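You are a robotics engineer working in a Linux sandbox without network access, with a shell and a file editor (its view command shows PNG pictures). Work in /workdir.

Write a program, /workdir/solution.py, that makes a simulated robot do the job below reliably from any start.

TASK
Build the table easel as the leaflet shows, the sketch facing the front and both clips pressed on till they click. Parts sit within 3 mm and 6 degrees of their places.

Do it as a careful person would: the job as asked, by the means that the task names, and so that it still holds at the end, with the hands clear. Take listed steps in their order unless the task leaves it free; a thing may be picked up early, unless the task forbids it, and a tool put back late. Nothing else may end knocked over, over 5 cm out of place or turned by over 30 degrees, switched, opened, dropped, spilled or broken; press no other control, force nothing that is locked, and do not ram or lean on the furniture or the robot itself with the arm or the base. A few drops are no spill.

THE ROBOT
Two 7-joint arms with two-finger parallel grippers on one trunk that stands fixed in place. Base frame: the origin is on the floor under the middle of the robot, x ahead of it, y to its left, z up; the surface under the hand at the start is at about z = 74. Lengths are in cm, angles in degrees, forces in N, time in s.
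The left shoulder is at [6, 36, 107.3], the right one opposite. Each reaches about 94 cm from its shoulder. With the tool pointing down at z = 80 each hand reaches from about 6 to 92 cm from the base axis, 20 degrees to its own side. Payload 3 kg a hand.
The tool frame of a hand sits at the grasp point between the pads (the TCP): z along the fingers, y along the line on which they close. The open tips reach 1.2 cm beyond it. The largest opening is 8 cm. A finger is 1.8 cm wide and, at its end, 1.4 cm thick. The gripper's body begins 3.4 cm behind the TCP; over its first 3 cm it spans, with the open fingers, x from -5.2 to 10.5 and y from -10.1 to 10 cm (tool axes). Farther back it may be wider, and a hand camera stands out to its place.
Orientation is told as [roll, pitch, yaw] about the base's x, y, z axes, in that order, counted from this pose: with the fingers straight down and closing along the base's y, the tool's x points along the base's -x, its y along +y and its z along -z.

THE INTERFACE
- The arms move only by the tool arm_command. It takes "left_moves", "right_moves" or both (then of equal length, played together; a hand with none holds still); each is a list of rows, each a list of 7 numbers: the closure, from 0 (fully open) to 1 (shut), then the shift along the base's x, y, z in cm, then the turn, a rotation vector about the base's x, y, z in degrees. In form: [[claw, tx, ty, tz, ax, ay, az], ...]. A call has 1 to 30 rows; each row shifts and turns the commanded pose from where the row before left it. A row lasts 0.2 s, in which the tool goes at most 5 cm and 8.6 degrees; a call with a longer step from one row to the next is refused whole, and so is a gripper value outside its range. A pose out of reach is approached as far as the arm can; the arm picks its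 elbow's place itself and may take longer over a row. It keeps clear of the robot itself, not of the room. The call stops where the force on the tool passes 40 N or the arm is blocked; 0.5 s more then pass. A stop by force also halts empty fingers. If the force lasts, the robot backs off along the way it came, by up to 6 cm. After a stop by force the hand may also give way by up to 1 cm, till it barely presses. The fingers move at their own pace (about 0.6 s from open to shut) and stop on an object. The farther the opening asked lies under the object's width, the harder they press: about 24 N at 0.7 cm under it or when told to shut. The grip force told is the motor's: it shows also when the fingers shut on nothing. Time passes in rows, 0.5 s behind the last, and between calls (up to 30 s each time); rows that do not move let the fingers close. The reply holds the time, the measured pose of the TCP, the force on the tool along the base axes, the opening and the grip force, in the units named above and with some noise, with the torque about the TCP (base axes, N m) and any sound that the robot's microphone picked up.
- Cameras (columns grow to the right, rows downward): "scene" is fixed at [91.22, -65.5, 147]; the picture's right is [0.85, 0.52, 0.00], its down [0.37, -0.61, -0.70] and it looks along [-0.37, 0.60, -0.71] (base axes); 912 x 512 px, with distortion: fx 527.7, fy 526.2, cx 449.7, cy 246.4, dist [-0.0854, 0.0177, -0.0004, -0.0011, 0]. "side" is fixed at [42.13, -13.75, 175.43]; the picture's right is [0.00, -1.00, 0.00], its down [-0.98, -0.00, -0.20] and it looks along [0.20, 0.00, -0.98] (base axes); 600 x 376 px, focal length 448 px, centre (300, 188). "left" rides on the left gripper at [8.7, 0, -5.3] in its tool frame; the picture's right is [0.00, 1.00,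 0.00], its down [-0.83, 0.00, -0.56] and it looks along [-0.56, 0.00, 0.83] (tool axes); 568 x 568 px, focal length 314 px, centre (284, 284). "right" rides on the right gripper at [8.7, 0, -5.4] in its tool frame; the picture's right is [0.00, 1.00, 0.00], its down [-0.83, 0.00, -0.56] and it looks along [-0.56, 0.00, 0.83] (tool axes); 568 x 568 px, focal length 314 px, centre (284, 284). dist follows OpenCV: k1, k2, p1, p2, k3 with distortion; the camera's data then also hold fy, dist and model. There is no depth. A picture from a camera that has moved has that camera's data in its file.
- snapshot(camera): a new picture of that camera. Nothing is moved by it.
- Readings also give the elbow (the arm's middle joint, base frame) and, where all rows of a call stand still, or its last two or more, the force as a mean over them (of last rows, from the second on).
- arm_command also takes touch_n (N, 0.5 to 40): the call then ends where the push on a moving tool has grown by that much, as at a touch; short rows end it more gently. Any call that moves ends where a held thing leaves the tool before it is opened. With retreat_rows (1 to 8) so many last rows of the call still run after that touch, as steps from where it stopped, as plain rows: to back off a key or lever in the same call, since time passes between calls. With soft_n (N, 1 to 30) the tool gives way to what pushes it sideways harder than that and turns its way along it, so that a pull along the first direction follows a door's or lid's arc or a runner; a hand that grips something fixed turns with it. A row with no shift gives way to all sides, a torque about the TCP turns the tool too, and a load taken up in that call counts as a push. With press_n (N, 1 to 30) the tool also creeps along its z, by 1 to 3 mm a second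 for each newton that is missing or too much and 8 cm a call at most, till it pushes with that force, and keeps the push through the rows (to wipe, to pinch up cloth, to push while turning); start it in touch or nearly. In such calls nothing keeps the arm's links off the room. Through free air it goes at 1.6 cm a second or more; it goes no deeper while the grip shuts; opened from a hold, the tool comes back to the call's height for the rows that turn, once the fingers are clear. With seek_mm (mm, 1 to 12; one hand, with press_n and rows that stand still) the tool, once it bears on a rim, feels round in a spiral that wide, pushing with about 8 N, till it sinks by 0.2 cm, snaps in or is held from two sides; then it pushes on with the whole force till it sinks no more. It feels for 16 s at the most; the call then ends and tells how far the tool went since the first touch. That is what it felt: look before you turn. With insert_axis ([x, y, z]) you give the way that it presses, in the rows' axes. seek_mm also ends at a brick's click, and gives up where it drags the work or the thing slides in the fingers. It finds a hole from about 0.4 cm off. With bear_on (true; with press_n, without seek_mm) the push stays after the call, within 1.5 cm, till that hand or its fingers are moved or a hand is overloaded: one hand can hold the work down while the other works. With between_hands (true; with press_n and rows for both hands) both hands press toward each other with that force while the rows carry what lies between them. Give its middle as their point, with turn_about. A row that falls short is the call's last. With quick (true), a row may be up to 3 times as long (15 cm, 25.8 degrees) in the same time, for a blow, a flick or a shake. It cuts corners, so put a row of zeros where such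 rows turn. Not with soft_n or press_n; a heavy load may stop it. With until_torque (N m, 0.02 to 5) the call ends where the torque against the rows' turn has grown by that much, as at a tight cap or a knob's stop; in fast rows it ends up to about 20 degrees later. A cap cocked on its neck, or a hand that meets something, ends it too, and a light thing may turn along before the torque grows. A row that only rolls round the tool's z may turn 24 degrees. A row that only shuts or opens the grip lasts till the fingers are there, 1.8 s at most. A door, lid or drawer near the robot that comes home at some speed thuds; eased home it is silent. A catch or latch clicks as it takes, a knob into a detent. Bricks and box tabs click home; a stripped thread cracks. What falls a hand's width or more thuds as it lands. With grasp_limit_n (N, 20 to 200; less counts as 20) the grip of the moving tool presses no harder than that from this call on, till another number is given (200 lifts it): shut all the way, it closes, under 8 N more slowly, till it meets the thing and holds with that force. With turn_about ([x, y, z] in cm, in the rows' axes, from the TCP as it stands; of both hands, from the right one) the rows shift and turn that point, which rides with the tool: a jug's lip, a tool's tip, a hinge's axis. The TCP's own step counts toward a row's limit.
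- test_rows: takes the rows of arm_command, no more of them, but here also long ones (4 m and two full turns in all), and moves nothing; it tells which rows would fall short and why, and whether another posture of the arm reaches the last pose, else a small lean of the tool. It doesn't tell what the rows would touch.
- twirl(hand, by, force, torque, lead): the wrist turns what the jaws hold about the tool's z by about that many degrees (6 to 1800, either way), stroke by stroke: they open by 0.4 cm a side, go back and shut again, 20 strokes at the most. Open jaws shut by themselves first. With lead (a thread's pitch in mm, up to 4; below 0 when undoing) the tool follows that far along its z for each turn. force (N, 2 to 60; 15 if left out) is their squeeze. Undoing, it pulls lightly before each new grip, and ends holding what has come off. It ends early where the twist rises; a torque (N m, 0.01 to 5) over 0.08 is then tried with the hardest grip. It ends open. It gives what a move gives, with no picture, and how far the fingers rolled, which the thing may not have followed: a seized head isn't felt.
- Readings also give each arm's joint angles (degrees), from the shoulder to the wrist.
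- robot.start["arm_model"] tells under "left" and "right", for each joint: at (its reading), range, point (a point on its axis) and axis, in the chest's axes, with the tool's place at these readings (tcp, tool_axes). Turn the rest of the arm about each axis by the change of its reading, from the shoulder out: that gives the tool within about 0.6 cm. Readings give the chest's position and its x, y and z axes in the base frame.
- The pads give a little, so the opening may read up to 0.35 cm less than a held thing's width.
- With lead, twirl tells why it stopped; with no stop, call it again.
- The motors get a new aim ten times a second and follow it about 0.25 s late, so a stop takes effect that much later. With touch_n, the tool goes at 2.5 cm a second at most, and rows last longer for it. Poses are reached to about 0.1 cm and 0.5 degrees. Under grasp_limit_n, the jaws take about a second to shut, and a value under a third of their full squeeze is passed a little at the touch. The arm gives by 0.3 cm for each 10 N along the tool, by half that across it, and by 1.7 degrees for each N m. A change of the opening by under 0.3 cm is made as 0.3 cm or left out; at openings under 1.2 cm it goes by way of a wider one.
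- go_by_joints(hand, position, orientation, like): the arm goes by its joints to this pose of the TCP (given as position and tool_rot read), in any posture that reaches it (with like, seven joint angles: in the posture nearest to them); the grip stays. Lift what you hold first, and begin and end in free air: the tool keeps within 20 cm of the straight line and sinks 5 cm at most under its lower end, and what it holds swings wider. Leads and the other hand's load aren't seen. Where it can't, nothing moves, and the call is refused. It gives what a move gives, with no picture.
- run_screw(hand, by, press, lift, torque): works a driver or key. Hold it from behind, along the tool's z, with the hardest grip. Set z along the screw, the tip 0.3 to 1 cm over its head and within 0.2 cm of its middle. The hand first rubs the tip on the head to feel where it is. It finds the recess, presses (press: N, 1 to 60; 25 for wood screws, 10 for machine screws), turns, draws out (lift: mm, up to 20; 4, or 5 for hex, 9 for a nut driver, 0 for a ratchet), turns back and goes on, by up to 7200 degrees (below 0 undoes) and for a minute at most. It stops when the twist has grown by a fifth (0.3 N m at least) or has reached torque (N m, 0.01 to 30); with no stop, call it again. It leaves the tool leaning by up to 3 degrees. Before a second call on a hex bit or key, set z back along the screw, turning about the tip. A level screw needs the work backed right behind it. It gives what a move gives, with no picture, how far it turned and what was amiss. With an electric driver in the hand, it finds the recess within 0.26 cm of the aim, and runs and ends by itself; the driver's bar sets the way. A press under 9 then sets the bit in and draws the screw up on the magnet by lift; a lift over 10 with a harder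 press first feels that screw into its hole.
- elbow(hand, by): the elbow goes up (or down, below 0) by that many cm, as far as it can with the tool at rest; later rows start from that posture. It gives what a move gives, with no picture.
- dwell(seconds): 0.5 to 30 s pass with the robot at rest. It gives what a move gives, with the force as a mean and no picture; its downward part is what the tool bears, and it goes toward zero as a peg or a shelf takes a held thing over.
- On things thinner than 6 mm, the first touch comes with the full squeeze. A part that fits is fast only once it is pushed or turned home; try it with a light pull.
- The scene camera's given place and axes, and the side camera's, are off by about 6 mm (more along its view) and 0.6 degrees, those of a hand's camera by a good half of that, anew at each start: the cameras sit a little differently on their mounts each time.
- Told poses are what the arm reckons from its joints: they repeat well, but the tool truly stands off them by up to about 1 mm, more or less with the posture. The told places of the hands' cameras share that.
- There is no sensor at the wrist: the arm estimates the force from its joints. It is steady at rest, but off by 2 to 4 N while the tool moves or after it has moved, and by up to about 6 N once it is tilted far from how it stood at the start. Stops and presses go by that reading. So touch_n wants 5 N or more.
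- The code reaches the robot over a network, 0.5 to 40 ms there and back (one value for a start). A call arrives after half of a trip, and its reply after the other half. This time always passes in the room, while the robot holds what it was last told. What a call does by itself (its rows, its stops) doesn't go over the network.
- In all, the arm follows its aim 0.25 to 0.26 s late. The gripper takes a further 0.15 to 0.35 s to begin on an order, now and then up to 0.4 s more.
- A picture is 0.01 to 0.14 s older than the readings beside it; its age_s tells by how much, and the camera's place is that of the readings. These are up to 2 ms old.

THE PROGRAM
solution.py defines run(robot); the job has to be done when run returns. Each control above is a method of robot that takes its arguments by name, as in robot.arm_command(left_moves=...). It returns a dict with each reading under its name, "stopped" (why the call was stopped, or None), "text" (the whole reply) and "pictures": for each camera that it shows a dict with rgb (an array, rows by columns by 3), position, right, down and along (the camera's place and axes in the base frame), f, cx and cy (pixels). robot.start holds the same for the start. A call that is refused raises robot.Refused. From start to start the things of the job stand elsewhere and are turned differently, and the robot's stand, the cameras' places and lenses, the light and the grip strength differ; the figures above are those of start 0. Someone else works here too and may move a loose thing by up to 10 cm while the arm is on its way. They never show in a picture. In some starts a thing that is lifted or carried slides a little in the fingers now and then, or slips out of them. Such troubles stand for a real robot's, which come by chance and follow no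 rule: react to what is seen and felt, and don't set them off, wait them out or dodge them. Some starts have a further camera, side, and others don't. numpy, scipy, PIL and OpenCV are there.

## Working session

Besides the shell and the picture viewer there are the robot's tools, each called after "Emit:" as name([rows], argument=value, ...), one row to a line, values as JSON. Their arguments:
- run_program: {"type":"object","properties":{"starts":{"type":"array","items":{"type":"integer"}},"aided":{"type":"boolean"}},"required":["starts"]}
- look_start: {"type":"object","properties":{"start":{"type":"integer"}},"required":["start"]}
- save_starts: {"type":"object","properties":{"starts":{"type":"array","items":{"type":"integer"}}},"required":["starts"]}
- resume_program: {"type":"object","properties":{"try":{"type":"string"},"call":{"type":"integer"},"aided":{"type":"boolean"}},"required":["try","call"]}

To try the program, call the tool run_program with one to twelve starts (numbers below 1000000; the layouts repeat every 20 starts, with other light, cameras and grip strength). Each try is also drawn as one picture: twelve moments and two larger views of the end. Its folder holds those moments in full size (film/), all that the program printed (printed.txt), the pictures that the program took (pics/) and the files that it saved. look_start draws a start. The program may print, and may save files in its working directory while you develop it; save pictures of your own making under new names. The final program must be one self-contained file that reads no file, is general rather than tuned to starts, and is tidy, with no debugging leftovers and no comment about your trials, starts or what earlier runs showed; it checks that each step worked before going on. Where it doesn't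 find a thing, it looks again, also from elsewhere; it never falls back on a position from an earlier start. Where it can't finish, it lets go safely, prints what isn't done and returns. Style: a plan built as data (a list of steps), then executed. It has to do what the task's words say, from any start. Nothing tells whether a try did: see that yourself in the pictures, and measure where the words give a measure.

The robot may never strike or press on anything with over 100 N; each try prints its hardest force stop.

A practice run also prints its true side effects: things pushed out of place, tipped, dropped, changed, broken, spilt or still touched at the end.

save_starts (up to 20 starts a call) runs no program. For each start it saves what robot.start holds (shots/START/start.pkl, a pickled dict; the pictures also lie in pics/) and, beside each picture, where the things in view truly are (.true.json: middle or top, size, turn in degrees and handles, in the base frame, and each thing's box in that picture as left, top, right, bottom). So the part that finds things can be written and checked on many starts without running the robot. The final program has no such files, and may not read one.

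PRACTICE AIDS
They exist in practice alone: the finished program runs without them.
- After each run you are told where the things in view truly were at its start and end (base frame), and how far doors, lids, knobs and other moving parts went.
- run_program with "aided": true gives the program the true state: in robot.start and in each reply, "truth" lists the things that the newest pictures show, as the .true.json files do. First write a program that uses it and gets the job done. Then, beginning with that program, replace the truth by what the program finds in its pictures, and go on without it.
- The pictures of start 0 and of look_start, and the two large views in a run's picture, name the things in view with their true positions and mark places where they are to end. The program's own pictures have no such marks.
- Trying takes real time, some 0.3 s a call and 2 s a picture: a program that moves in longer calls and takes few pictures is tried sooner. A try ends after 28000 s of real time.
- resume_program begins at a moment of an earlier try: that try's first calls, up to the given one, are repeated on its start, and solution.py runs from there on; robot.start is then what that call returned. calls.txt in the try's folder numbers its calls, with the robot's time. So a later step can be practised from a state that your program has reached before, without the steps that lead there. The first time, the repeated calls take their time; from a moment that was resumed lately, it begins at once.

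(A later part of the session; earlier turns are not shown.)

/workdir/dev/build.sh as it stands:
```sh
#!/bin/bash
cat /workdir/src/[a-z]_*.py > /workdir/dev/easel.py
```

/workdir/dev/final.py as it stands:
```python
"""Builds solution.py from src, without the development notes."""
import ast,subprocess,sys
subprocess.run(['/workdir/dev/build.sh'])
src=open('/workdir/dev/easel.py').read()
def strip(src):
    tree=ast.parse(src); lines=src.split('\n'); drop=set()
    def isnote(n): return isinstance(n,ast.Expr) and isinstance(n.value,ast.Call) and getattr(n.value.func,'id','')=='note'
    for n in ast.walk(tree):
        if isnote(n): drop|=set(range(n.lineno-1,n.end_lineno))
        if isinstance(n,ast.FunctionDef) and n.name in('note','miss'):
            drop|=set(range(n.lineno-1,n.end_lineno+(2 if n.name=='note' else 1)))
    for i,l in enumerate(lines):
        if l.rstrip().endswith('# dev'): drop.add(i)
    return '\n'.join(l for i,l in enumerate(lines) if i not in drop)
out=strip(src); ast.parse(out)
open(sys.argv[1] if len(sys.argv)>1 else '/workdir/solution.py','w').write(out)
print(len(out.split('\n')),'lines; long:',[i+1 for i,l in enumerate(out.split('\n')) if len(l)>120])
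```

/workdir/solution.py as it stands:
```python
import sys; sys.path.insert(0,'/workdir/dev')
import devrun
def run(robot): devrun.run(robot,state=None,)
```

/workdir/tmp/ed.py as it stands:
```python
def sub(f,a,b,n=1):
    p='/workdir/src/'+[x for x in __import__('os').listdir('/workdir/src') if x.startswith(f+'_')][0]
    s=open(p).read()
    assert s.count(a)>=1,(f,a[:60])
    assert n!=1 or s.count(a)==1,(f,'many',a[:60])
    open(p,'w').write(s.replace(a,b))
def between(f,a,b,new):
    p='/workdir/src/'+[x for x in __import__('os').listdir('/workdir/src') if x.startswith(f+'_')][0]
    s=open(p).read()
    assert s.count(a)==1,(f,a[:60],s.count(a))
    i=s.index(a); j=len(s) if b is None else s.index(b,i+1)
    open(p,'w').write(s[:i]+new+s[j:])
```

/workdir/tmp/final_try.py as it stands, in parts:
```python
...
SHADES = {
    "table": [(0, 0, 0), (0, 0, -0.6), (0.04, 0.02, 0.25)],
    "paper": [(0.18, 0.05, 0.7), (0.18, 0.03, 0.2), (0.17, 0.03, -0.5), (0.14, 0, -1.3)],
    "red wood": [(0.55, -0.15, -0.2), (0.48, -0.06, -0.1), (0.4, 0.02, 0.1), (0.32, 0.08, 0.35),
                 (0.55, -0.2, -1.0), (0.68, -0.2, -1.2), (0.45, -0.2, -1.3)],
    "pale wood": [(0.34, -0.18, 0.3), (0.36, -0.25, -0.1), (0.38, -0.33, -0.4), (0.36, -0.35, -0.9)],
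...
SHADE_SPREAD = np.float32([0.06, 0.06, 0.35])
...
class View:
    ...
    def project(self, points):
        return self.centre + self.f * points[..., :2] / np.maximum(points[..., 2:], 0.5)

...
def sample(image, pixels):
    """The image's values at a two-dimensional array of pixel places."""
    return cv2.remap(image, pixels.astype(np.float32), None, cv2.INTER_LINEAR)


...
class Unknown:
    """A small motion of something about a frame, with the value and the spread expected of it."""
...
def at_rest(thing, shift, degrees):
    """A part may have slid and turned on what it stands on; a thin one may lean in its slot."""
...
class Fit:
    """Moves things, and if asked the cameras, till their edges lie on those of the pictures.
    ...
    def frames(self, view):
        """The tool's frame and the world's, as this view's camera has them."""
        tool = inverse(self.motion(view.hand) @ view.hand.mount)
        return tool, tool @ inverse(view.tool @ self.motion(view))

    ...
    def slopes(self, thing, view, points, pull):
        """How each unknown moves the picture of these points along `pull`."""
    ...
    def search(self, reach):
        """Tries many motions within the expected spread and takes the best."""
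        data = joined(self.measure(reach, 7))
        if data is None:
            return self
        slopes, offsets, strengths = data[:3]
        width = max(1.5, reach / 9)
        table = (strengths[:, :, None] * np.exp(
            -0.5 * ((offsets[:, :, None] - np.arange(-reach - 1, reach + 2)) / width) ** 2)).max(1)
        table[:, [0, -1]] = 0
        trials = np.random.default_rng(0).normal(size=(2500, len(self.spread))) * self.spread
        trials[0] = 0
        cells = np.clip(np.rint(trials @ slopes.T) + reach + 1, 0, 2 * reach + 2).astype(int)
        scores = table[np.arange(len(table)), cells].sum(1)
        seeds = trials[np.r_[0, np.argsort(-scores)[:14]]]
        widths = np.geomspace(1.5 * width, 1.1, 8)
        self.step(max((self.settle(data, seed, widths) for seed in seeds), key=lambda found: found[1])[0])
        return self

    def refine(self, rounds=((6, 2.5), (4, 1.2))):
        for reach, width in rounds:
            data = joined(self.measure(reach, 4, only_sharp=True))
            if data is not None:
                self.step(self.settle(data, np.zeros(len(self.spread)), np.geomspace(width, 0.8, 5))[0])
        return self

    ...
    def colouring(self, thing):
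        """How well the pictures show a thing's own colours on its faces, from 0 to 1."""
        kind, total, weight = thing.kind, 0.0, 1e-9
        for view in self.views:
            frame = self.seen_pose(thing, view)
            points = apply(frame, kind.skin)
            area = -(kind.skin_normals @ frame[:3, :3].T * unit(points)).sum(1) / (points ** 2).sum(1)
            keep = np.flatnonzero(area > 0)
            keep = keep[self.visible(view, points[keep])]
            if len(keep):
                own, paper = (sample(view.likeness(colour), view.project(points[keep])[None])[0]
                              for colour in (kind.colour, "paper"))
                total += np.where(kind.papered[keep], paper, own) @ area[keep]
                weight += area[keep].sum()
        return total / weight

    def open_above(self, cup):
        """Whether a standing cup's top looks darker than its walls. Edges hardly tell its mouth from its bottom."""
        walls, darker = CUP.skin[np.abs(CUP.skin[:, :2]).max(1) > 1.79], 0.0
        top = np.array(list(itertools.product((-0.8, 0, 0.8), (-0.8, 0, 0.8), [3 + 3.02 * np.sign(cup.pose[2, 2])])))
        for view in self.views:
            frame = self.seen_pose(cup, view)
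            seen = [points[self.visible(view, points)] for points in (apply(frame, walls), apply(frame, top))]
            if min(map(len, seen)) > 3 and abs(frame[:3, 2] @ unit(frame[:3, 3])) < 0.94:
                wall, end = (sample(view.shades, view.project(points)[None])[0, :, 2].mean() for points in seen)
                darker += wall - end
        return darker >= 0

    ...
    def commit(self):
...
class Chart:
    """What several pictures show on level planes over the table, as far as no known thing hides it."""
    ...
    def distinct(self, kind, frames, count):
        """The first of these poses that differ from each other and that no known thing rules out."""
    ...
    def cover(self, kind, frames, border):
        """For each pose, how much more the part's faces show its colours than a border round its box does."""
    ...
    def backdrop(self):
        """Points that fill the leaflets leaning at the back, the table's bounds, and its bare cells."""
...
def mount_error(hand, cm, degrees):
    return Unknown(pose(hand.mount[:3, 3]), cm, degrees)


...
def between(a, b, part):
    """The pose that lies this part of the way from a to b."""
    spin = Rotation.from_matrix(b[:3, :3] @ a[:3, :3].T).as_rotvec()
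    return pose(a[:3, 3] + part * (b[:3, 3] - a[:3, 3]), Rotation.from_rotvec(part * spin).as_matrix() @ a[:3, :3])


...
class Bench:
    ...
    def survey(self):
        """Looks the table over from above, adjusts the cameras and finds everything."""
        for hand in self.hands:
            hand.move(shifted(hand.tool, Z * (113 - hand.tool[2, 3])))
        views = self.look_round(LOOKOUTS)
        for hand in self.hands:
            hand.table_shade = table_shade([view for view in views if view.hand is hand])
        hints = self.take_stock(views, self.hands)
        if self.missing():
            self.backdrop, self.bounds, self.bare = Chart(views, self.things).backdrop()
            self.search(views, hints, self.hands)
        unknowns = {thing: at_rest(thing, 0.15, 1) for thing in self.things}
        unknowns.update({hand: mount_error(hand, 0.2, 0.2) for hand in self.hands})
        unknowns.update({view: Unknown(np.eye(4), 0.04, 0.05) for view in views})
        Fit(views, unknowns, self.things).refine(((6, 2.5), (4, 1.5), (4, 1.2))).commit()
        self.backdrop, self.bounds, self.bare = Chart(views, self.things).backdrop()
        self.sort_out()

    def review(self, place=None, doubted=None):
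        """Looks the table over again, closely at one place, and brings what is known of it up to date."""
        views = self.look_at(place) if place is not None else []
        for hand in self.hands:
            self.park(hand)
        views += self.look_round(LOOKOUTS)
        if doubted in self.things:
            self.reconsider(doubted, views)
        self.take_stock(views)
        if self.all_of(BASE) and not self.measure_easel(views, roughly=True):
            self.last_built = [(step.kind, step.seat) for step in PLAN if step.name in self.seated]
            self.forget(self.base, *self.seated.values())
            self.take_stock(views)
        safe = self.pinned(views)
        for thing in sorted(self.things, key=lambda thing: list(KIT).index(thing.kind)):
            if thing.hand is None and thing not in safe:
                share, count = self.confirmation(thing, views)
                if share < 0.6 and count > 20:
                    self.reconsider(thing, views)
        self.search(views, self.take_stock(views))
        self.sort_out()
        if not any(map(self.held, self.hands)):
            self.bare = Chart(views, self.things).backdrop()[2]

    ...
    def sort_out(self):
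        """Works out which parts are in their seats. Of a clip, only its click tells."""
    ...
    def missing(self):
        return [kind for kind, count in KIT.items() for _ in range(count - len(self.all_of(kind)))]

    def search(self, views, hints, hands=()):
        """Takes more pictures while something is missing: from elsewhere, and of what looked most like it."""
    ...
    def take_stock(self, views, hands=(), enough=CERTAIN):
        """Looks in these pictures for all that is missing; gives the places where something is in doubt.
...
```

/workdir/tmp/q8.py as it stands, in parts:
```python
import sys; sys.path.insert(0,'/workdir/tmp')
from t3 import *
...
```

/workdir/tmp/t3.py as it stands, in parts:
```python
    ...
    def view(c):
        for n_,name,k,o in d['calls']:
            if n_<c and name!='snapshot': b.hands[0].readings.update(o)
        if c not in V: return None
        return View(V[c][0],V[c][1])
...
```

```bash
cd /workdir && cat src/c_view.py src/e_find.py
```

```text
# ---------------------------------------------------------------------------- things and pictures

TABLE = 74.0
# Shades of each material: logarithms of red to green, blue to green and brightness, against the table's.
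SHADES = {
    "table": [(0, 0, 0), (0, 0, -0.6), (0.04, 0.02, 0.25)],
    "paper": [(0.18, 0.05, 0.7), (0.18, 0.03, 0.2), (0.17, 0.03, -0.5), (0.14, 0, -1.3)],
    "red wood": [(0.55, -0.15, -0.2), (0.48, -0.06, -0.1), (0.4, 0.02, 0.1), (0.32, 0.08, 0.35),
                 (0.55, -0.2, -1.0), (0.68, -0.2, -1.2), (0.45, -0.2, -1.3)],
    "pale wood": [(0.34, -0.18, 0.3), (0.36, -0.25, -0.1), (0.38, -0.33, -0.4), (0.36, -0.35, -0.9)],
    "brown wood": [(0.39, -0.12, 0), (0.4, -0.24, -0.6), (0.31, -0.09, -0.45), (0.39, -0.29, -0.95)],
    "dark wood": [(0.34, -0.05, -0.2), (0.35, -0.1, -0.6), (0.35, -0.2, -0.9), (0.33, -0.18, -1.3)],
    "red": [(0.62, 0.12, 0.3), (0.78, 0.08, 0.1), (0.93, 0.03, -0.1), (1.08, 0, -0.2), (1.25, -0.05, -0.3),
            (0.9, -0.15, -0.9), (1.08, -0.18, -1.0), (1.27, -0.2, -1.0)],
    "blue": [(-0.03, 0.27, -0.1), (-0.15, 0.38, -0.4), (-0.33, 0.47, -0.7), (-0.28, 0.32, -1.1), (-0.2, 0.17, -1.6)],
}
SHADE_SPREAD = np.float32([0.06, 0.06, 0.35])


class Thing:
    """One part and where it is believed to be: on its own, or in a hand."""

    def __init__(self, kind, frame):
        self.kind, self.frame, self.hand, self.grip = kind, frame, None, None
        self.setbacks = []

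    @property
    def pose(self):
        return self.hand.tool @ self.frame if self.hand else self.frame

    def middle(self):
        return apply(self.pose, self.kind.solid.middle)

    def pass_to(self, hand):
        self.frame, self.hand = inverse(hand.tool) @ self.pose if hand else self.pose, hand


GRIPPER = Solid([
    taper((-3.2, 3.2), (-10.3, 10.3), (-11, -3.4), top_x=(-2.1, 2.1)),
    block((-5.3, -2), (-1.6, 1.6), (-8.3, -4.5)),
    block((7.3, 11.2), (-1.4, 1.4), (-8.4, -4.4)),
    taper((2, 5), (-0.6, 0.6), (-10.2, -6.6), top_x=(7, 9)),
    block((-4.5, 4.5), (-4.5, 4.5), (-22, -11)),
    block((-3.2, 3.2), (-8.6, 8.6), (-16, -11))])
PALM = Solid([block((-2.2, 2.4), (-11, 11), (-6, -3.2))])


@functools.cache
def fingers(gap, margin=0.0):
    y, m = gap / 2, margin
    return Solid(mirrored([block((-0.9 - m, 0.9 + m), (y - m, y + 1.4 + m), (-1.0 - m, 1.2 + m)),
                           taper((-1.05 - m, 1.05 + m), (y + 1.0 - m, y + 2.6 + m), (-3.6, -1.0),
                                 top_x=(-0.9 - m, 0.9 + m), top_y=(y + 0.6 - m, y + 1.5 + m))]))


def camera_pose(picture):
    axes = np.c_[picture["right"], picture["down"], picture["along"]]
    return pose(picture["position"], Rotation.from_matrix(axes).as_matrix())


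class View:
    """A picture from a hand's camera."""

    def __init__(self, picture, hand):
        self.hand, self.f = hand, picture["f"]
        self.centre = np.array([picture["cx"], picture["cy"]]) - 0.5
        self.rgb = np.asarray(picture["rgb"], np.float32)
        self.tool = pose(hand.tool[:3, 3], (camera_pose(picture) @ inverse(hand.told_mount))[:3, :3])
        self.partner_tool = hand.partner.tool
        self.fingers, self.partner_fingers = (fingers(round(each.gap, 1), 0.12) for each in (hand, hand.partner))
        logs = np.log(cv2.GaussianBlur(self.rgb, (0, 0), 0.8) + 8)
        self.shades = logs @ np.float32([[1, 0, 1 / 3], [-1, -1, 1 / 3], [0, 1, 1 / 3]])
        self.likenesses = None

    def camera(self):
        return self.tool @ self.hand.mount

    def project(self, points):
        return self.centre + self.f * points[..., :2] / np.maximum(points[..., 2:], 0.5)

    def rays(self, pixels):
        return np.concatenate([(pixels - self.centre) / self.f, np.ones_like(pixels[..., :1])], axis=-1)

    def contains(self, pixels, border=5):
        return ((pixels > border) & (pixels < np.array(self.rgb.shape[1::-1]) - 1 - border)).all(-1)

    def likeness(self, colour):
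        """How much each pixel looks like this material, from 0 to 1."""
        if self.likenesses is None:
            shades = ((self.shades - self.hand.table_shade) / SHADE_SPREAD).reshape(-1, 3)
            square, odds = (shades * shades) @ np.ones(3, np.float32), {}
            for name, typical in SHADES.items():
                nearest = np.min([t @ t - shades @ (2 * t) for t in np.float32(typical) / SHADE_SPREAD], axis=0)
                odds[name] = (1 + (square + nearest).reshape(self.rgb.shape[:2]) / 5) ** -4
            best = np.max(list(odds.values()), axis=0) + 1e-3
            self.likenesses = {name: value / best for name, value in odds.items()}
        return self.likenesses[colour]

    def edges_near(self, pixels, normals, reach, colour, inside):
        """The offsets and strengths of the strongest edges on the line across each point."""
        steps = np.arange(-reach - 3, reach + 4)
        lines = pixels[:, None] + steps[:, None] * normals[:, None]
        along = (normals @ [[0, 1], [-1, 0]])[:, None]
        profile = sum(sample(self.rgb, lines + k * along) for k in (-1.5, 0, 1.5)) / 3
        slope = np.linalg.norm(profile[:, 3:-1] - profile[:, 1:-3], axis=-1)
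        before, here, after = slope[:, :-2], slope[:, 1:-1], slope[:, 2:]
        peak = (here >= before) & (here > after) & self.contains(lines[:, 3:-3], 1)
        offsets = steps[3:-3] + 0.5 * (before - after) / np.minimum(before - 2 * here + after, -1e-3) * peak
        contrast = (here / (8 + 0.08 * np.linalg.norm(profile[:, 3:-3], axis=-1))) ** 2
        like = sample(self.likeness(colour), lines)
        strengths = peak * contrast / (1 + contrast)
        for side, within in zip((like[:, :-6] + like[:, 1:-5], like[:, 5:-1] + like[:, 6:]), inside):
            strengths = strengths * np.where(within[:, None], 0.3 + 0.35 * side, 1 - 0.15 * side)
        best = np.argsort(-strengths, axis=1)[:, :3 + reach // 4]
        return np.take_along_axis(offsets, best, 1), np.take_along_axis(strengths, best, 1)


def sample(image, pixels):
    """The image's values at a two-dimensional array of pixel places."""
    return cv2.remap(image, pixels.astype(np.float32), None, cv2.INTER_LINEAR)


def first_hit(solids, rays):
    """Where rays from the camera first meet one of these solids, each given with its pose in the camera."""
    first, ways = np.full(len(rays), np.inf), unit(rays)
    for solid, frame in solids:
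        centre = apply(frame, solid.middle)
        near = centre @ centre - (ways @ centre) ** 2 < solid.radius ** 2
        if near.any():
            first[near] = np.minimum(first[near], solid.hit(inverse(frame)[:3, 3], rays[near] @ frame[:3, :3]))
    return first


# ---------------------------------------------------------------------------- finding things

CELL = 0.4
# Where the table top ends: the x of its front edge, the y of its left one, and the x of the wall behind it.
Bounds = namedtuple("Bounds", "front left wall")
FACES_UP = [np.eye(3), turn(X, 90), turn(X, -90), turn(X, 180), turn(Y, 90), turn(Y, -90)]


def table_shade(views):
    """The table's shade in one camera: that of the greenest part of what lies before the robot."""
    cells = np.array(list(itertools.product(range(40, 90), range(-35, 35), [TABLE])))
    shades = []
    for view in views:
        points = apply(inverse(view.camera()), cells)
        shades.append(sample(view.shades, view.project(points[Fit([], {}, []).visible(view, points)])[None])[0])
    shades = np.vstack(shades)
    shade = np.median(shades[shades[:, 0] < np.percentile(shades[:, 0], 30)], axis=0)
    return np.median(shades[np.abs(shades - shade)[:, :2].max(1) < 0.07], axis=0)


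def resting(kind):
    """The different ways in which a part can lie on a level top, each with its middle over the origin."""
    ways = []
    for axes in FACES_UP:
        size = np.abs(axes) @ (kind.solid.high - kind.solid.low)
        same = any(np.allclose(axes[2] @ twin[:3, :3], way[2, :3]) for way in ways for twin in kind.twins)
        if size[2] < 4 * size[:2].min() and not same:
            ways.append(pose(Z * size[2] / 2 - axes @ kind.solid.middle, axes))
    return ways


def ways_up(kind, upright):
    """The same with those that look alike, as far as the part lies (0) or stands on its head (-1) in them."""
    return [way @ twin for way in resting(kind) for twin in kind.twins if round(way[2, 2]) == upright]


def tipped(kind, way):
    """A way up; for a small part also the same on one of its edges, from which it drops back when it is let go."""
    tips = itertools.product((X, Y), (14, -14)) if kind.solid.radius < 5 else ()
    frames = [pose(axes=turn(*tip)) @ way for tip in tips]
    return [way] + [shifted(frame, -Z * apply(frame, kind.solid.corners)[:, 2].min()) for frame in frames]


def settled(kind, frame):
    """The pose in which a part comes to rest on the table when it is let go a little askew."""
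    up = frame[:3, :3] @ np.round(frame[2, :3] / np.abs(frame[2, :3]).max() * 0.501)
    edge = min(apply(frame, kind.solid.corners), key=lambda corner: corner[2])
    return pose((*edge[:2], TABLE), Rotation.align_vectors([Z], [up])[0].as_matrix()) @ pose(-edge) @ frame


def half_turned(kind, frame, axis):
    return frame @ pose(kind.solid.middle, turn(axis, 180)) @ pose(-kind.solid.middle)


def apart(kind, a, b):
    """How far a part's corners lie apart in two poses; a turn that leaves it looking the same doesn't count."""
    box = kind.solid.box
    return min(np.linalg.norm(apply(a @ twin, box) - apply(b, box), axis=1).max() for twin in kind.twins)


def nearest_twin(kind, a, b):
    """Of the turns that leave a part looking the same, the one that takes pose a nearest to b."""
    return min(kind.twins, key=lambda twin: difference(a @ twin, b)[1])


def crowded(thing, scene, share):
    """Whether more than this share of a thing would lie in the bulk of another one."""
    for other in scene:
        points = apply(inverse(other.pose) @ thing.pose, thing.kind.skin[::7])
        if other.hand is None and (other.kind.solid.distance(points) < 0.05).mean() > share:
            return True
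    return False


class Chart:
    """What several pictures show on level planes over the table, as far as no known thing hides it."""

    def __init__(self, views, scene, x=(18, 116), y=(-70, 62)):
        self.views, self.scene = views, scene
        self.cells = np.stack(np.meshgrid(np.arange(*x, CELL), np.arange(*y, CELL), [0.0], indexing="ij"), -1)[:, :, 0]
        self.depths = []
        for view in views:
            pixels = np.stack(np.meshgrid(*(np.arange(0.0, n, 4) for n in view.rgb.shape[1::-1])), -1)
            depth = first_hit(Fit([], {}, scene).hiders(view), view.rays(pixels).reshape(-1, 3))
            depth = np.minimum(depth, 500).reshape(pixels.shape[:2]).astype(np.float32)
            self.depths.append(cv2.erode(depth, np.ones((3, 3))))

    def agreed(self, colour, height):
        """How well the pictures agree that each cell at this height is of this material.

        Bare table speaks more against it than another colour does, which may be something in front.
        """
        logs, count = -0.5, 0.25
        for view, depth in zip(self.views, self.depths):
            points = apply(inverse(view.camera()), self.cells + Z * height)
            pixels = view.project(points)
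            seen = view.contains(pixels) & (points[..., 2] > 2) & (points[..., 2] < sample(depth, pixels / 4) + 1)
            likeness = np.maximum(view.likeness(colour), 0.3 - 0.22 * view.likeness("table"))
            logs, count = logs + seen * sample(np.log(likeness), pixels), count + seen
        return np.exp(logs / count)

    def guesses(self, kind, ways, floors, count):
        """The poses at which the part's footprint best matches its colour."""
        found = []
        for way, floor in itertools.product(ways, floors):
            middle = apply(way, kind.solid.middle)
            layer = self.agreed(kind.colour, floor + middle[2]).astype(np.float32)
            half = int((kind.solid.radius + 2) / CELL)
            for yaw in range(0, 360, 4):
                placed = pose(axes=turn(Z, yaw)) @ way
                scores = cv2.filter2D(layer, -1, footprint(kind, placed, half), borderType=cv2.BORDER_REPLICATE)
                peaks = np.argwhere((scores == cv2.dilate(scores, np.ones((7, 7)))) & (scores > 0.12))
                for i, j in sorted(peaks, key=lambda at: -scores[tuple(at)])[:4]:
                    found.append((scores[i, j], shifted(placed, self.cells[i, j] + Z * floor)))
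        return self.distinct(kind, [frame for _, frame in sorted(found, key=lambda entry: -entry[0])], count)

    def distinct(self, kind, frames, count):
        """The first of these poses that differ from each other and that no known thing rules out."""
        kept = []
        for frame in frames:
            if (len(kept) < count and all(apart(kind, frame, other) > 0.25 * kind.solid.radius for other in kept)
                    and not crowded(Thing(kind, frame), self.scene, 0.3)):
                kept.append(frame)
        return kept

    def cover(self, kind, frames, border):
        """For each pose, how much more the part's faces show its colours than a border round its box does."""
        rng, edges = np.random.default_rng(0), kind.solid.box[BLOCK_EDGES]
        lengths = np.linalg.norm(edges[:, 1] - edges[:, 0], axis=1)
        starts, ends = rng.choice(edges, 48, p=lengths / lengths.sum()).transpose(1, 0, 2)
        faces, rims = rng.choice(kind.skin, 24), starts + rng.random((48, 1)) * (ends - starts)
        juts = unit(np.sign(((starts + ends) / 2 - kind.solid.middle).round(3)))
        inner, outer = np.zeros((2, 2, len(frames)))
        for view, depth in zip(self.views, self.depths):
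            seen = inverse(view.camera()) @ frames
            across = unit(np.cross(ends - starts, rims + seen[:, None, :3, 3] @ seen[:, :3, :3]))
            jut = (across * juts).sum(-1, keepdims=True)
            likeness = np.maximum(view.likeness(kind.colour), view.likeness("paper") * kind.papered.any())
            for sums, points, counts in ((inner, faces, 1.0),
                                         (outer, rims + border * np.sign(jut) * across, np.abs(jut[..., 0]) > 0.7)):
                points = points @ seen[:, :3, :3].transpose(0, 2, 1) + seen[:, None, :3, 3]
                pixels = view.project(points)
                counts = counts * view.contains(pixels) * (points[..., 2] < sample(depth, pixels / 4) + 1)
                sums += (counts * sample(likeness, pixels)).sum(1), counts.sum(1)
        return inner[0] / (inner[1] + 12) - (outer[0] + 5) / (outer[1] + 10)

    def tumbled(self, kind, place, count):
        """Poses at any tilt near a place. Broods of random ones are bred till they match the part's colours.

        As the colours hardly tell which way round the part lies, each pose comes with its three half turns.
        """
        rng, middle = np.random.default_rng(0), kind.solid.middle
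        corners = kind.solid.box - middle
        levers = 0.7 * np.sqrt(kind.solid.radius ** 2 - corners[0] ** 2)
        spins, middles = Rotation.random(20000, rng), rng.normal((*place[:2], TABLE + 1), (11, 11, 3), (20000, 3))
        for broods, step in zip((48, 32, 24, 16, 16, 12, 12, 12, count), np.geomspace(2.0, 0.25, 9)):
            frames = np.tile(np.eye(4), (len(middles), 1, 1))
            frames[:, :3, :3] = spins.as_matrix()
            middles[:, 2] = np.maximum(middles[:, 2], TABLE - (frames[:, 2, :3] @ corners.T).min(1))
            frames[:, :3, 3] = middles - spins.apply(middle)
            best = self.distinct(kind, frames[np.argsort(-self.cover(kind, frames, 0.3 + step / 2))], broods)
            parents = np.repeat(best, 3000 // broods, axis=0)
            shifts, turns = rng.normal(size=(2, len(parents), 3)) * step * rng.random((len(parents), 1))
            spins = Rotation.from_matrix(parents[:, :3, :3]) * Rotation.from_rotvec(turns / levers)
            middles = parents[:, :3, :3] @ middle + parents[:, :3, 3] + shifts
        return [half_turned(kind, frame, axis) for frame in best for axis in (0 * X, X, Y, Z)]

    def backdrop(self):
        """Points that fill the leaflets leaning at the back, the table's bounds, and its bare cells."""
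        patches, _ = ndimage.label(ndimage.binary_erosion(self.agreed("table", TABLE) > 0.62))
        central = patches[:, np.abs(self.cells[0, :, 1]) < 25]
        bare = np.isin(patches, np.flatnonzero(np.bincount(central.ravel()) * CELL ** 2 > 20)) & (patches > 0)
        pale = cv2.blur(np.float32(self.agreed("paper", TABLE) > 0.4), (5, 11)) > 0.5
        xs, ys = self.cells[:, 0, 0], self.cells[0, :, 1]
        rows = np.flatnonzero(bare.sum(0) * CELL > 5)
        fronts = np.full(len(ys), np.inf)
        for row in rows:
            ground = np.flatnonzero(bare[:, row])
            behind = np.flatnonzero(pale[:, row] & (xs > xs[ground[5]] + 25))
            fronts[row] = xs[behind[0] if len(behind) else ground[-1]]
        wall = np.percentile(fronts[rows], 92)
        fronts = ndimage.minimum_filter(ndimage.grey_opening(ndimage.median_filter(fronts, 31), 31), 9) - 0.6
        for x, y, _ in (point for thing in self.scene for point in apply(thing.pose, thing.kind.outline[::5])):
            fronts[np.abs(ys - y) < 2] = np.maximum(fronts[np.abs(ys - y) < 2], x + 0.5)
        points = [(x, y, TABLE + z) for y, front in zip(ys[::4], fronts[::4]) if front < wall - 5
                  for z in np.arange(0, 29, 1.6) for x in np.arange(front + z / 1.65, min(front + 22, wall), 2.5)]
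        bounds = Bounds(np.median(xs[bare[:, rows].argmax(0)]), ys[rows[-1]], wall)
        return np.reshape(points, (-1, 3)), bounds, self.cells[bare][:, :2]


def footprint(kind, frame, half):
    """Weights for matching: positive under the part, negative in a ring around it."""
    under = np.zeros((2 * half + 1,) * 2, np.uint8)
    for corners in apply(frame, kind.solid.blocks):
        hull = cv2.convexHull(np.rint(16 * (corners[:, 1::-1] / CELL + half)).astype(np.int32))
        cv2.fillConvexPoly(under, hull, 1, shift=4)
    away = cv2.distanceTransform(1 - under, cv2.DIST_L2, 3) * CELL
    ring = (away > 0.5) & (away < 1.8)
    return np.float32(under / under.sum() - ring / ring.sum())


def mount_error(hand, cm, degrees):
    return Unknown(pose(hand.mount[:3, 3]), cm, degrees)


def pixels_for(cm, thing, views):
    """How many pixels this length takes up at the thing, in the nearest picture."""
    return int(np.clip(max(cm * v.f / np.linalg.norm(v.camera()[:3, 3] - thing.middle()) for v in views), 8, 30))


def recognise(kind, guesses, views, scene, load=(), hands=(), askew=False):
    """Fits a part with its load at each guessed pose; gives the best quality and its fit.

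    The cameras of the given hands are adjusted too. A part that may be askew is free to tip and rise.
    """
    best = 0.0, None
    for frame in guesses:
        thing = Thing(kind, frame)
        if askew:
            for cm, degrees in ((1.0, 10), (0.6, 6)):
                Fit(views, {thing: loose(thing, cm, degrees)}, scene).search(30).refine().commit()
        unknowns = {thing: (loose if askew else at_rest)(thing, 0.7, min(15, 30 / kind.solid.radius))}
        unknowns.update({hand: mount_error(hand, 0.35, 0.3) for hand in hands})
        riders = {Thing(rider, frame @ seat): thing for rider, seat in load}
        fit = Fit(views, unknowns, scene, riders).search(pixels_for(2.2, thing, views)).refine()
        if kind is CUP and frame[2, 2] * (1 if fit.open_above(thing) else -1) < -0.9:
            thing.frame = half_turned(kind, thing.frame, X)
        if not crowded(Thing(kind, fit.motion(thing) @ thing.frame), scene, 0.4):
            best = max(best, (fit.quality(thing), fit), key=lambda entry: entry[0])
    return best
```

View /workdir/runs/050_start155/film.png

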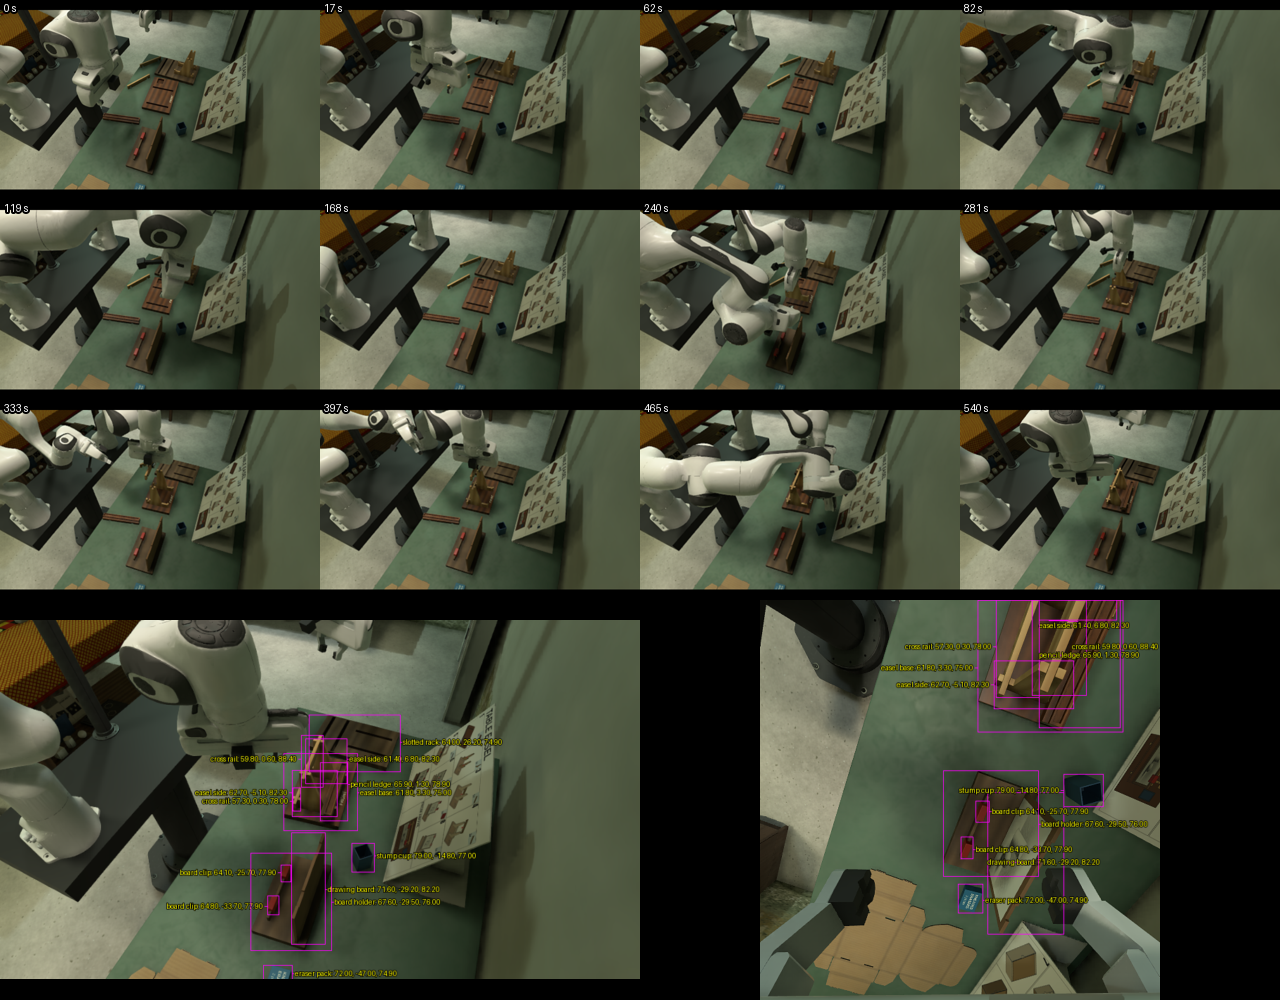

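```bash
cd /workdir && cat runs/050_start155/pics/001_left.json; echo; ls runs/050_start155/pics | sed -n 9,60p | tr '\n' ' '; head -30 runs/050_start155/calls.txt | tr '\n' ';'; sed -n 60,191p src/a_geometry.py
```

```text
{"position": [39.5, 22.09, 110.33], "right": [0.0011, 1.0, -0.0], "down": [0.8274, -0.0009, 0.5616], "along": [0.5616, -0.0007, -0.8274], "f": 314.4, "cx": 284.0, "cy": 284.0, "age_s": 0.048}
001_left.json 001_left.png 002_right.json 002_right.png 007_left.json 007_left.png 008_right.json 008_right.png 012_left.json 012_left.png 013_right.json 013_right.png 017_left.json 017_left.png 018_right.json 018_right.png 022_left.json 022_left.png 023_right.json 023_right.png 027_left.json 027_left.png 028_right.json 028_right.png 037_right.json 037_right.png 041_right.json 041_right.png 044_right.json 044_right.png 050_right.json 050_right.png 054_right.json 054_right.png 057_right.json 057_right.png 064_left.json 064_left.png 065_right.json 065_right.png 069_left.json 069_left.png 070_right.json 070_right.png 073_left.json 073_left.png 074_right.json 074_right.png 083_right.json 083_right.png 086_right.json 086_right.png 1 0.1 s snapshot;2 0.1 s snapshot;3 1.0 s arm_command;4 1.9 s arm_command;5 3.2 s arm_command;6 4.6 s arm_command;7 4.6 s snapshot;8 4.7 s snapshot;9 6.3 s arm_command;10 8.5 s arm_command;11 8.5 s snapshot;12 8.6 s snapshot;13 9.7 s arm_command;14 11.5 s arm_command;15 11.5 s snapshot;16 11.6 s snapshot;17 14.3 s arm_command;18 17.0 s arm_command;19 17.0 s snapshot;20 17.1 s snapshot;21 21.4 s arm_command;22 25.7 s arm_command;23 25.7 s snapshot;24 25.7 s snapshot;25 55.7 s test_rows;26 58.9 s arm_command;27 58.9 s test_rows;28 62.0 s arm_command;29 62.0 s test_rows;30 65.8 s arm_command;
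def difference(a, b):
    """Distance in cm and angle in degrees between two poses."""
    twist = to_twist(inverse(a) @ b)
    return np.linalg.norm(twist[:3]), np.degrees(np.linalg.norm(twist[3:]))


def unit(vector):
    return vector / np.maximum(np.linalg.norm(vector, axis=-1, keepdims=True), 1e-9)


# ---------------------------------------------------------------------------- solids

BLOCK_EDGES = [(i, i | bit) for bit in (1, 2, 4) for i in range(8) if not i & bit]
BLOCK_FACES = [[i for i in range(8) if bool(i & bit) == far] for bit in (4, 2, 1) for far in (False, True)]


def block(x, y, z):
    """The eight corners of a box with the given ranges."""
    return np.array(list(itertools.product(x, y, z)), float)


def taper(x, y, z, top_x=None, top_y=None):
    """A block whose second z face has other ranges than its first."""
    corners = block(x, y, z)
    corners[1::2] = block(top_x or x, top_y or y, z)[1::2]
    return corners


def carved(x, y, height, pockets):
    """Blocks of a slab with pockets, each given as (x range, y range, height of its floor)."""
    blocks = []
    cuts = sorted({*x, *(v for pocket in pockets for v in pocket[0])})
    for strip in zip(cuts, cuts[1:]):
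        start = y[0]
        for _, span, floor in sorted((p for p in pockets if p[0][0] < np.mean(strip) < p[0][1]),
                                     key=lambda p: p[1]):
            blocks += [block(strip, (start, span[0]), (0, height)), block(strip, span, (0, floor))]
            start = span[1]
        blocks.append(block(strip, (start, y[1]), (0, height)))
    return [b for b in blocks if np.ptp(b, axis=0).min() > 1e-6]


def around(middle, width):
    return middle - width / 2, middle + width / 2


class Solid:
    """A union of convex blocks."""

    def __init__(self, blocks):
        self.blocks = np.array(blocks)
        faces = self.blocks[:, BLOCK_FACES]
        normals = unit(np.cross(faces[:, :, 3] - faces[:, :, 0], faces[:, :, 2] - faces[:, :, 1]))
        outward = faces.mean(2) - self.blocks.mean(1)[:, None]
        self.normals = normals * np.sign((normals * outward).sum(-1, keepdims=True))
        self.offsets = (self.normals * faces.mean(2)).sum(-1)
        self.corners = self.blocks.reshape(-1, 3)
        self.low, self.high = self.corners.min(0), self.corners.max(0)
        self.box, self.middle = block(*zip(self.low, self.high)), (self.low + self.high) / 2
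        self.radius = np.linalg.norm(self.high - self.low) / 2

    def distance(self, points):
        """A lower bound of each point's distance from the solid, negative inside."""
        beyond = np.asarray(points) @ self.normals.reshape(-1, 3).T - self.offsets.ravel()
        return beyond.reshape(*beyond.shape[:-1], *self.offsets.shape).max(-1).min(-1)

    def hit(self, origin, rays):
        """Where each ray first enters the solid, in lengths of that ray."""
        slope = rays @ self.normals.reshape(-1, 3).T
        slope[np.abs(slope) < 1e-9] = 1e-9
        at = (self.offsets.ravel() - self.normals.reshape(-1, 3) @ origin) / slope
        enter = np.where(slope < 0, at, -np.inf).reshape(len(rays), -1, 6).max(-1)
        leave = np.where(slope > 0, at, np.inf).reshape(len(rays), -1, 6).min(-1)
        return np.where((leave - enter > 5e-4) & (enter > 0), enter, np.inf).min(-1)

    def skin(self, spacing):
        """Points on the outer surface and their normals."""
        points, normals = [], []
        for corners, face_normals in zip(self.blocks, self.normals):
            for face, normal in zip(BLOCK_FACES, face_normals):
                a, b, c, d = corners[face]
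                u, v = ((np.arange(n) + 0.5) / n for n in
                        np.ceil(np.linalg.norm([b - a, c - a], axis=1) / spacing))
                u, v = (w.reshape(-1, 1) for w in np.meshgrid(u, v))
                grid = (a * (1 - u) + b * u) * (1 - v) + (c * (1 - u) + d * u) * v
                grid = grid[self.distance(grid + 0.01 * normal) > 0]
                points.append(grid)
                normals.append(np.tile(normal, (len(grid), 1)))
        return np.vstack(points), np.vstack(normals)

    def creases(self):
        """The straight edges of the surface, as pairs of ends, and the way in which each one juts out."""
        angles = (np.arange(16) + 0.5) * np.pi / 8
        lines = {}
        for corners in self.blocks:
            for i, j in BLOCK_EDGES:
                way = unit(corners[j] - corners[i])
                length = np.linalg.norm(corners[j] - corners[i])
                cuts = np.unique(np.clip((self.corners - corners[i]) @ way, 0, length).round(5))
                u = unit(np.cross(way, np.eye(3)[np.abs(way).argmin()]))
                ring = 0.01 * (np.outer(np.cos(angles), u) + np.outer(np.sin(angles), np.cross(way, u)))
                for a, b in zip(cuts, cuts[1:]):
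                    inside = self.distance(corners[i] + way * (a + b) / 2 + ring) < 0
                    if inside.sum() not in (0, 7, 8, 9, 16):
                        at, jut = corners[i] @ way, -unit(ring[inside].sum(0)) * (inside.sum() < 8)
                        key = tuple(np.r_[way, corners[i] - at * way, jut].round(4) + 0.0)
                        lines.setdefault(key, []).append([at + a, at + b])
        edges, juts = [], []
        for key, spans in lines.items():
            merged = []
            for a, b in sorted(spans):
                if merged and a <= merged[-1][1] + 1e-3:
                    merged[-1][1] = max(merged[-1][1], b)
                else:
                    merged.append([a, b])
            edges += [np.array(key[3:6]) + np.outer(span, key[:3]) for span in merged]
            juts += [key[6:]] * len(merged)
        return np.array(edges), np.array(juts)

    def outline(self, spacing):
        """Points along all edges and over the faces, for clearance tests."""
        edges = [np.linspace(a, b, int(np.linalg.norm(b - a) / spacing) + 2) for a, b in self.creases()[0]]
        return np.vstack(edges + [self.skin(2 * spacing)[0]])


def flipped(blocks, height):
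    return [b[[1, 0, 3, 2, 5, 4, 7, 6]] * (1, 1, -1) + (0, 0, height) for b in blocks]


def mirrored(blocks):
    return blocks + [b[[2, 3, 0, 1, 6, 7, 4, 5]] * (1, -1, 1) for b in blocks]
```

```bash
cd /workdir && cat > tmp/edit16.py <<'EOF'
import sys; sys.path.insert(0,'/workdir/tmp')
from ed import *
sub('c','''        self.rgb = np.asarray(picture["rgb"], np.float32)
''','''        self.rgb = np.ascontiguousarray(picture["rgb"], np.uint8)
''')
sub('c','''        logs = np.log(cv2.GaussianBlur(self.rgb, (0, 0), 0.8) + 8)
        self.shades = logs @ np.float32([[1, 0, 1 / 3], [-1, -1, 1 / 3], [0, 1, 1 / 3]])
        self.likenesses = None
''','''        self.likenesses = None
''')
between('c','    def likeness(self, colour):','    def edges_near','''    def shades(self):
        logs = np.log(cv2.GaussianBlur(np.float32(self.rgb), (0, 0), 0.8) + 8)
        return logs @ np.float32([[1, 0, 1 / 3], [-1, -1, 1 / 3], [0, 1, 1 / 3]])

    def likeness(self, colour, pixels):
        """How much the picture looks like this material at these places, from 0 to 1."""
        if self.likenesses is None:
            shades = (self.shades() - np.float32(self.hand.table_shade)).reshape(-1, 3) / SHADE_SPREAD
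            square, odds = (shades * shades) @ np.ones(3, np.float32), {}
            for name, typical in SHADES.items():
                nearest = np.min([t @ t - shades @ (2 * t) for t in np.float32(typical) / SHADE_SPREAD], axis=0)
                odds[name] = (1 + (square + nearest).reshape(self.rgb.shape[:2]) / 5) ** -4
            best = np.max(list(odds.values()), axis=0) + 1e-3
            self.likenesses = {name: np.uint8(255 * value / best + 0.5) for name, value in odds.items()}
        return sample(self.likenesses[colour], pixels) / 255

''')
sub('c','like = sample(self.likeness(colour), lines)','like = self.likeness(colour, lines)')
sub('c','return cv2.remap(image, pixels.astype(np.float32), None, cv2.INTER_LINEAR)','return np.float32(cv2.remap(image, np.float32(pixels), None, cv2.INTER_LINEAR))')
sub('d','''        cells = np.clip(np.rint(trials @ slopes.T) + reach + 1, 0, 2 * reach + 2).astype(int)
        scores = table[np.arange(len(table)), cells].sum(1)
''','''        cells = (np.clip(np.rint(some @ slopes.T) + reach + 1, 0, 2 * reach + 2) for some in np.split(trials, 25))
        scores = np.concatenate([table[np.arange(len(table)), some.astype(int)].sum(1) for some in cells])
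''')
sub('d','''                own, paper = (sample(view.likeness(colour), view.project(points[keep])[None])[0]
                              for colour in (kind.colour, "paper"))
''','''                pixels = view.project(points[keep])[None]
                (own,), (paper,) = view.likeness(kind.colour, pixels), view.likeness("paper", pixels)
''')
sub('d','''                wall, end = (sample(view.shades, view.project(points)[None])[0, :, 2].mean() for points in seen)
''','''                wall, end = (np.log(sample(view.rgb, view.project(points)[None]) + 8).mean() for points in seen)
''')
sub('e','sample(view.shades, view.project','sample(view.shades(), view.project')
sub('e','''            likeness = np.maximum(view.likeness(colour), 0.3 - 0.22 * view.likeness("table"))
            logs, count = logs + seen * sample(np.log(likeness), pixels), count + seen
''','''            likeness = np.maximum(view.likeness(colour, pixels), 0.3 - 0.22 * view.likeness("table", pixels))
            logs, count = logs + seen * np.log(likeness), count + seen
''')
sub('e','''            likeness = np.maximum(view.likeness(kind.colour), view.likeness("paper") * kind.papered.any())
''','')
sub('e','''                sums += (counts * sample(likeness, pixels)).sum(1), counts.sum(1)
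''','''                likeness = np.max([view.likeness(colour, pixels) for colour in colours], axis=0)
                sums += (counts * likeness).sum(1), counts.sum(1)
''')
sub('e','''        inner, outer = np.zeros((2, 2, len(frames)))
''','''        inner, outer = np.zeros((2, 2, len(frames)))
        colours = [kind.colour, "paper"] if kind.papered.any() else [kind.colour]
''')
sub('e','''            best = self.distinct(kind, frames[np.argsort(-self.cover(kind, frames, 0.3 + step / 2))], broods)
''','''            scores = np.concatenate([self.cover(kind, some, 0.3 + step / 2) for some in np.array_split(frames, 8)])
            best = self.distinct(kind, frames[np.argsort(-scores)], broods)
''')
between('i','        hints = self.take_stock(views, self.hands)\n        if self.missing():','    def review','''        self.take_stock(views, self.hands)
        self.calibrate(views)
        if self.missing():
            self.search(views, self.take_stock(views, self.hands), self.hands)
            self.calibrate(views)
        self.sort_out()

    def calibrate(self, views):
        """Adjusts the cameras and all that was found to each other, and charts the rest of the table."""
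        unknowns = {thing: at_rest(thing, 0.15, 1) for thing in self.things}
        unknowns.update({hand: mount_error(hand, 0.2, 0.2) for hand in self.hands})
        unknowns.update({view: Unknown(np.eye(4), 0.04, 0.05) for view in views})
        Fit(views, unknowns, self.things).refine(((6, 2.5), (4, 1.5), (4, 1.2))).commit()
        self.backdrop, self.bounds, self.bare = Chart(views, self.things).backdrop()

''')
EOF
cat tmp/o1.txt | tail -3; python3 tmp/edit16.py && grep -n 'likeness(\|\.shades' src/*.py | cut -c1-150 && dev/build.sh && python3 dev/final.py tmp/final_try.py && timeout 500 python3 tmp/rep.py 050_start168 120 found,released
```

```text
MEM 453 seeking cup 16 True 0.38 433 567 155s
MEM 453 measure si 0.95/162.0 si 0.90/249.0 ra 0.88/238.5  447 642 163s
MEM 480 seeking cup 16 True 0.35 589 726 231s
src/c_view.py:91:    def likeness(self, colour, pixels):
src/c_view.py:94:            shades = (self.shades() - np.float32(self.hand.table_shade)).reshape(-1, 3) / SHADE_SPREAD
src/c_view.py:114:        like = self.likeness(colour, lines)
src/d_fit.py:244:                (own,), (paper,) = view.likeness(kind.colour, pixels), view.likeness("paper", pixels)
src/e_find.py:17:        shades.append(sample(view.shades(), view.project(points[Fit([], {}, []).visible(view, points)])[None])[0])
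src/e_find.py:100:            likeness = np.maximum(view.likeness(colour, pixels), 0.3 - 0.22 * view.likeness("table", pixels))
src/e_find.py:146:                likeness = np.max([view.likeness(colour, pixels) for colour in colours], axis=0)
2484 lines; long: []
after import (82, 83)
after load (145, 165)
MEM 1 snapshot 148 165 1s
MEM 24 seeking base 8 False 0.92 184 186 8s
24 found base 0.92 [65.82 4.39 75.01] [0 0 1]
24 found rack 0.75 [71.44 30.72 74.9] [0 0 1]
24 found holder 0.84 [77.48 -21.73 75.99] [0 0 1]
24 found side 0.82 [76.41 34.73 82.11] [0 0 1]
24 found side 0.81 [76.44 26.73 82.1] [0 0 1]
24 found board 0.83 [81.44 -21.06 82.22] [0 0 1]
24 found clip 0.89 [74.98 -26.2 77.87] [0 0.02 1]
24 found clip 0.86 [73.66 -18.32 77.88] [0 0.01 1]
24 found ledge 0.8 [47.53 -9.34 75.15] [0 0 1]
24 found rail 0.92 [61.44 30.67 76.19] [0 0.01 1]
24 found rail 0.86 [53.7 33.07 75.41] [0 0.02 1]
24 found cup 0.84 [63.33 -33.05 76.95] [0 0 1]
63 released 0.94 [-0.01 0.03 -0.01 0.23 0.02 -0.03]
101 released 0.98 [0.01 -0.06 -0.04 -0.1 -0.02 0.11]
end 120 (181, 196) 55.023645838
```

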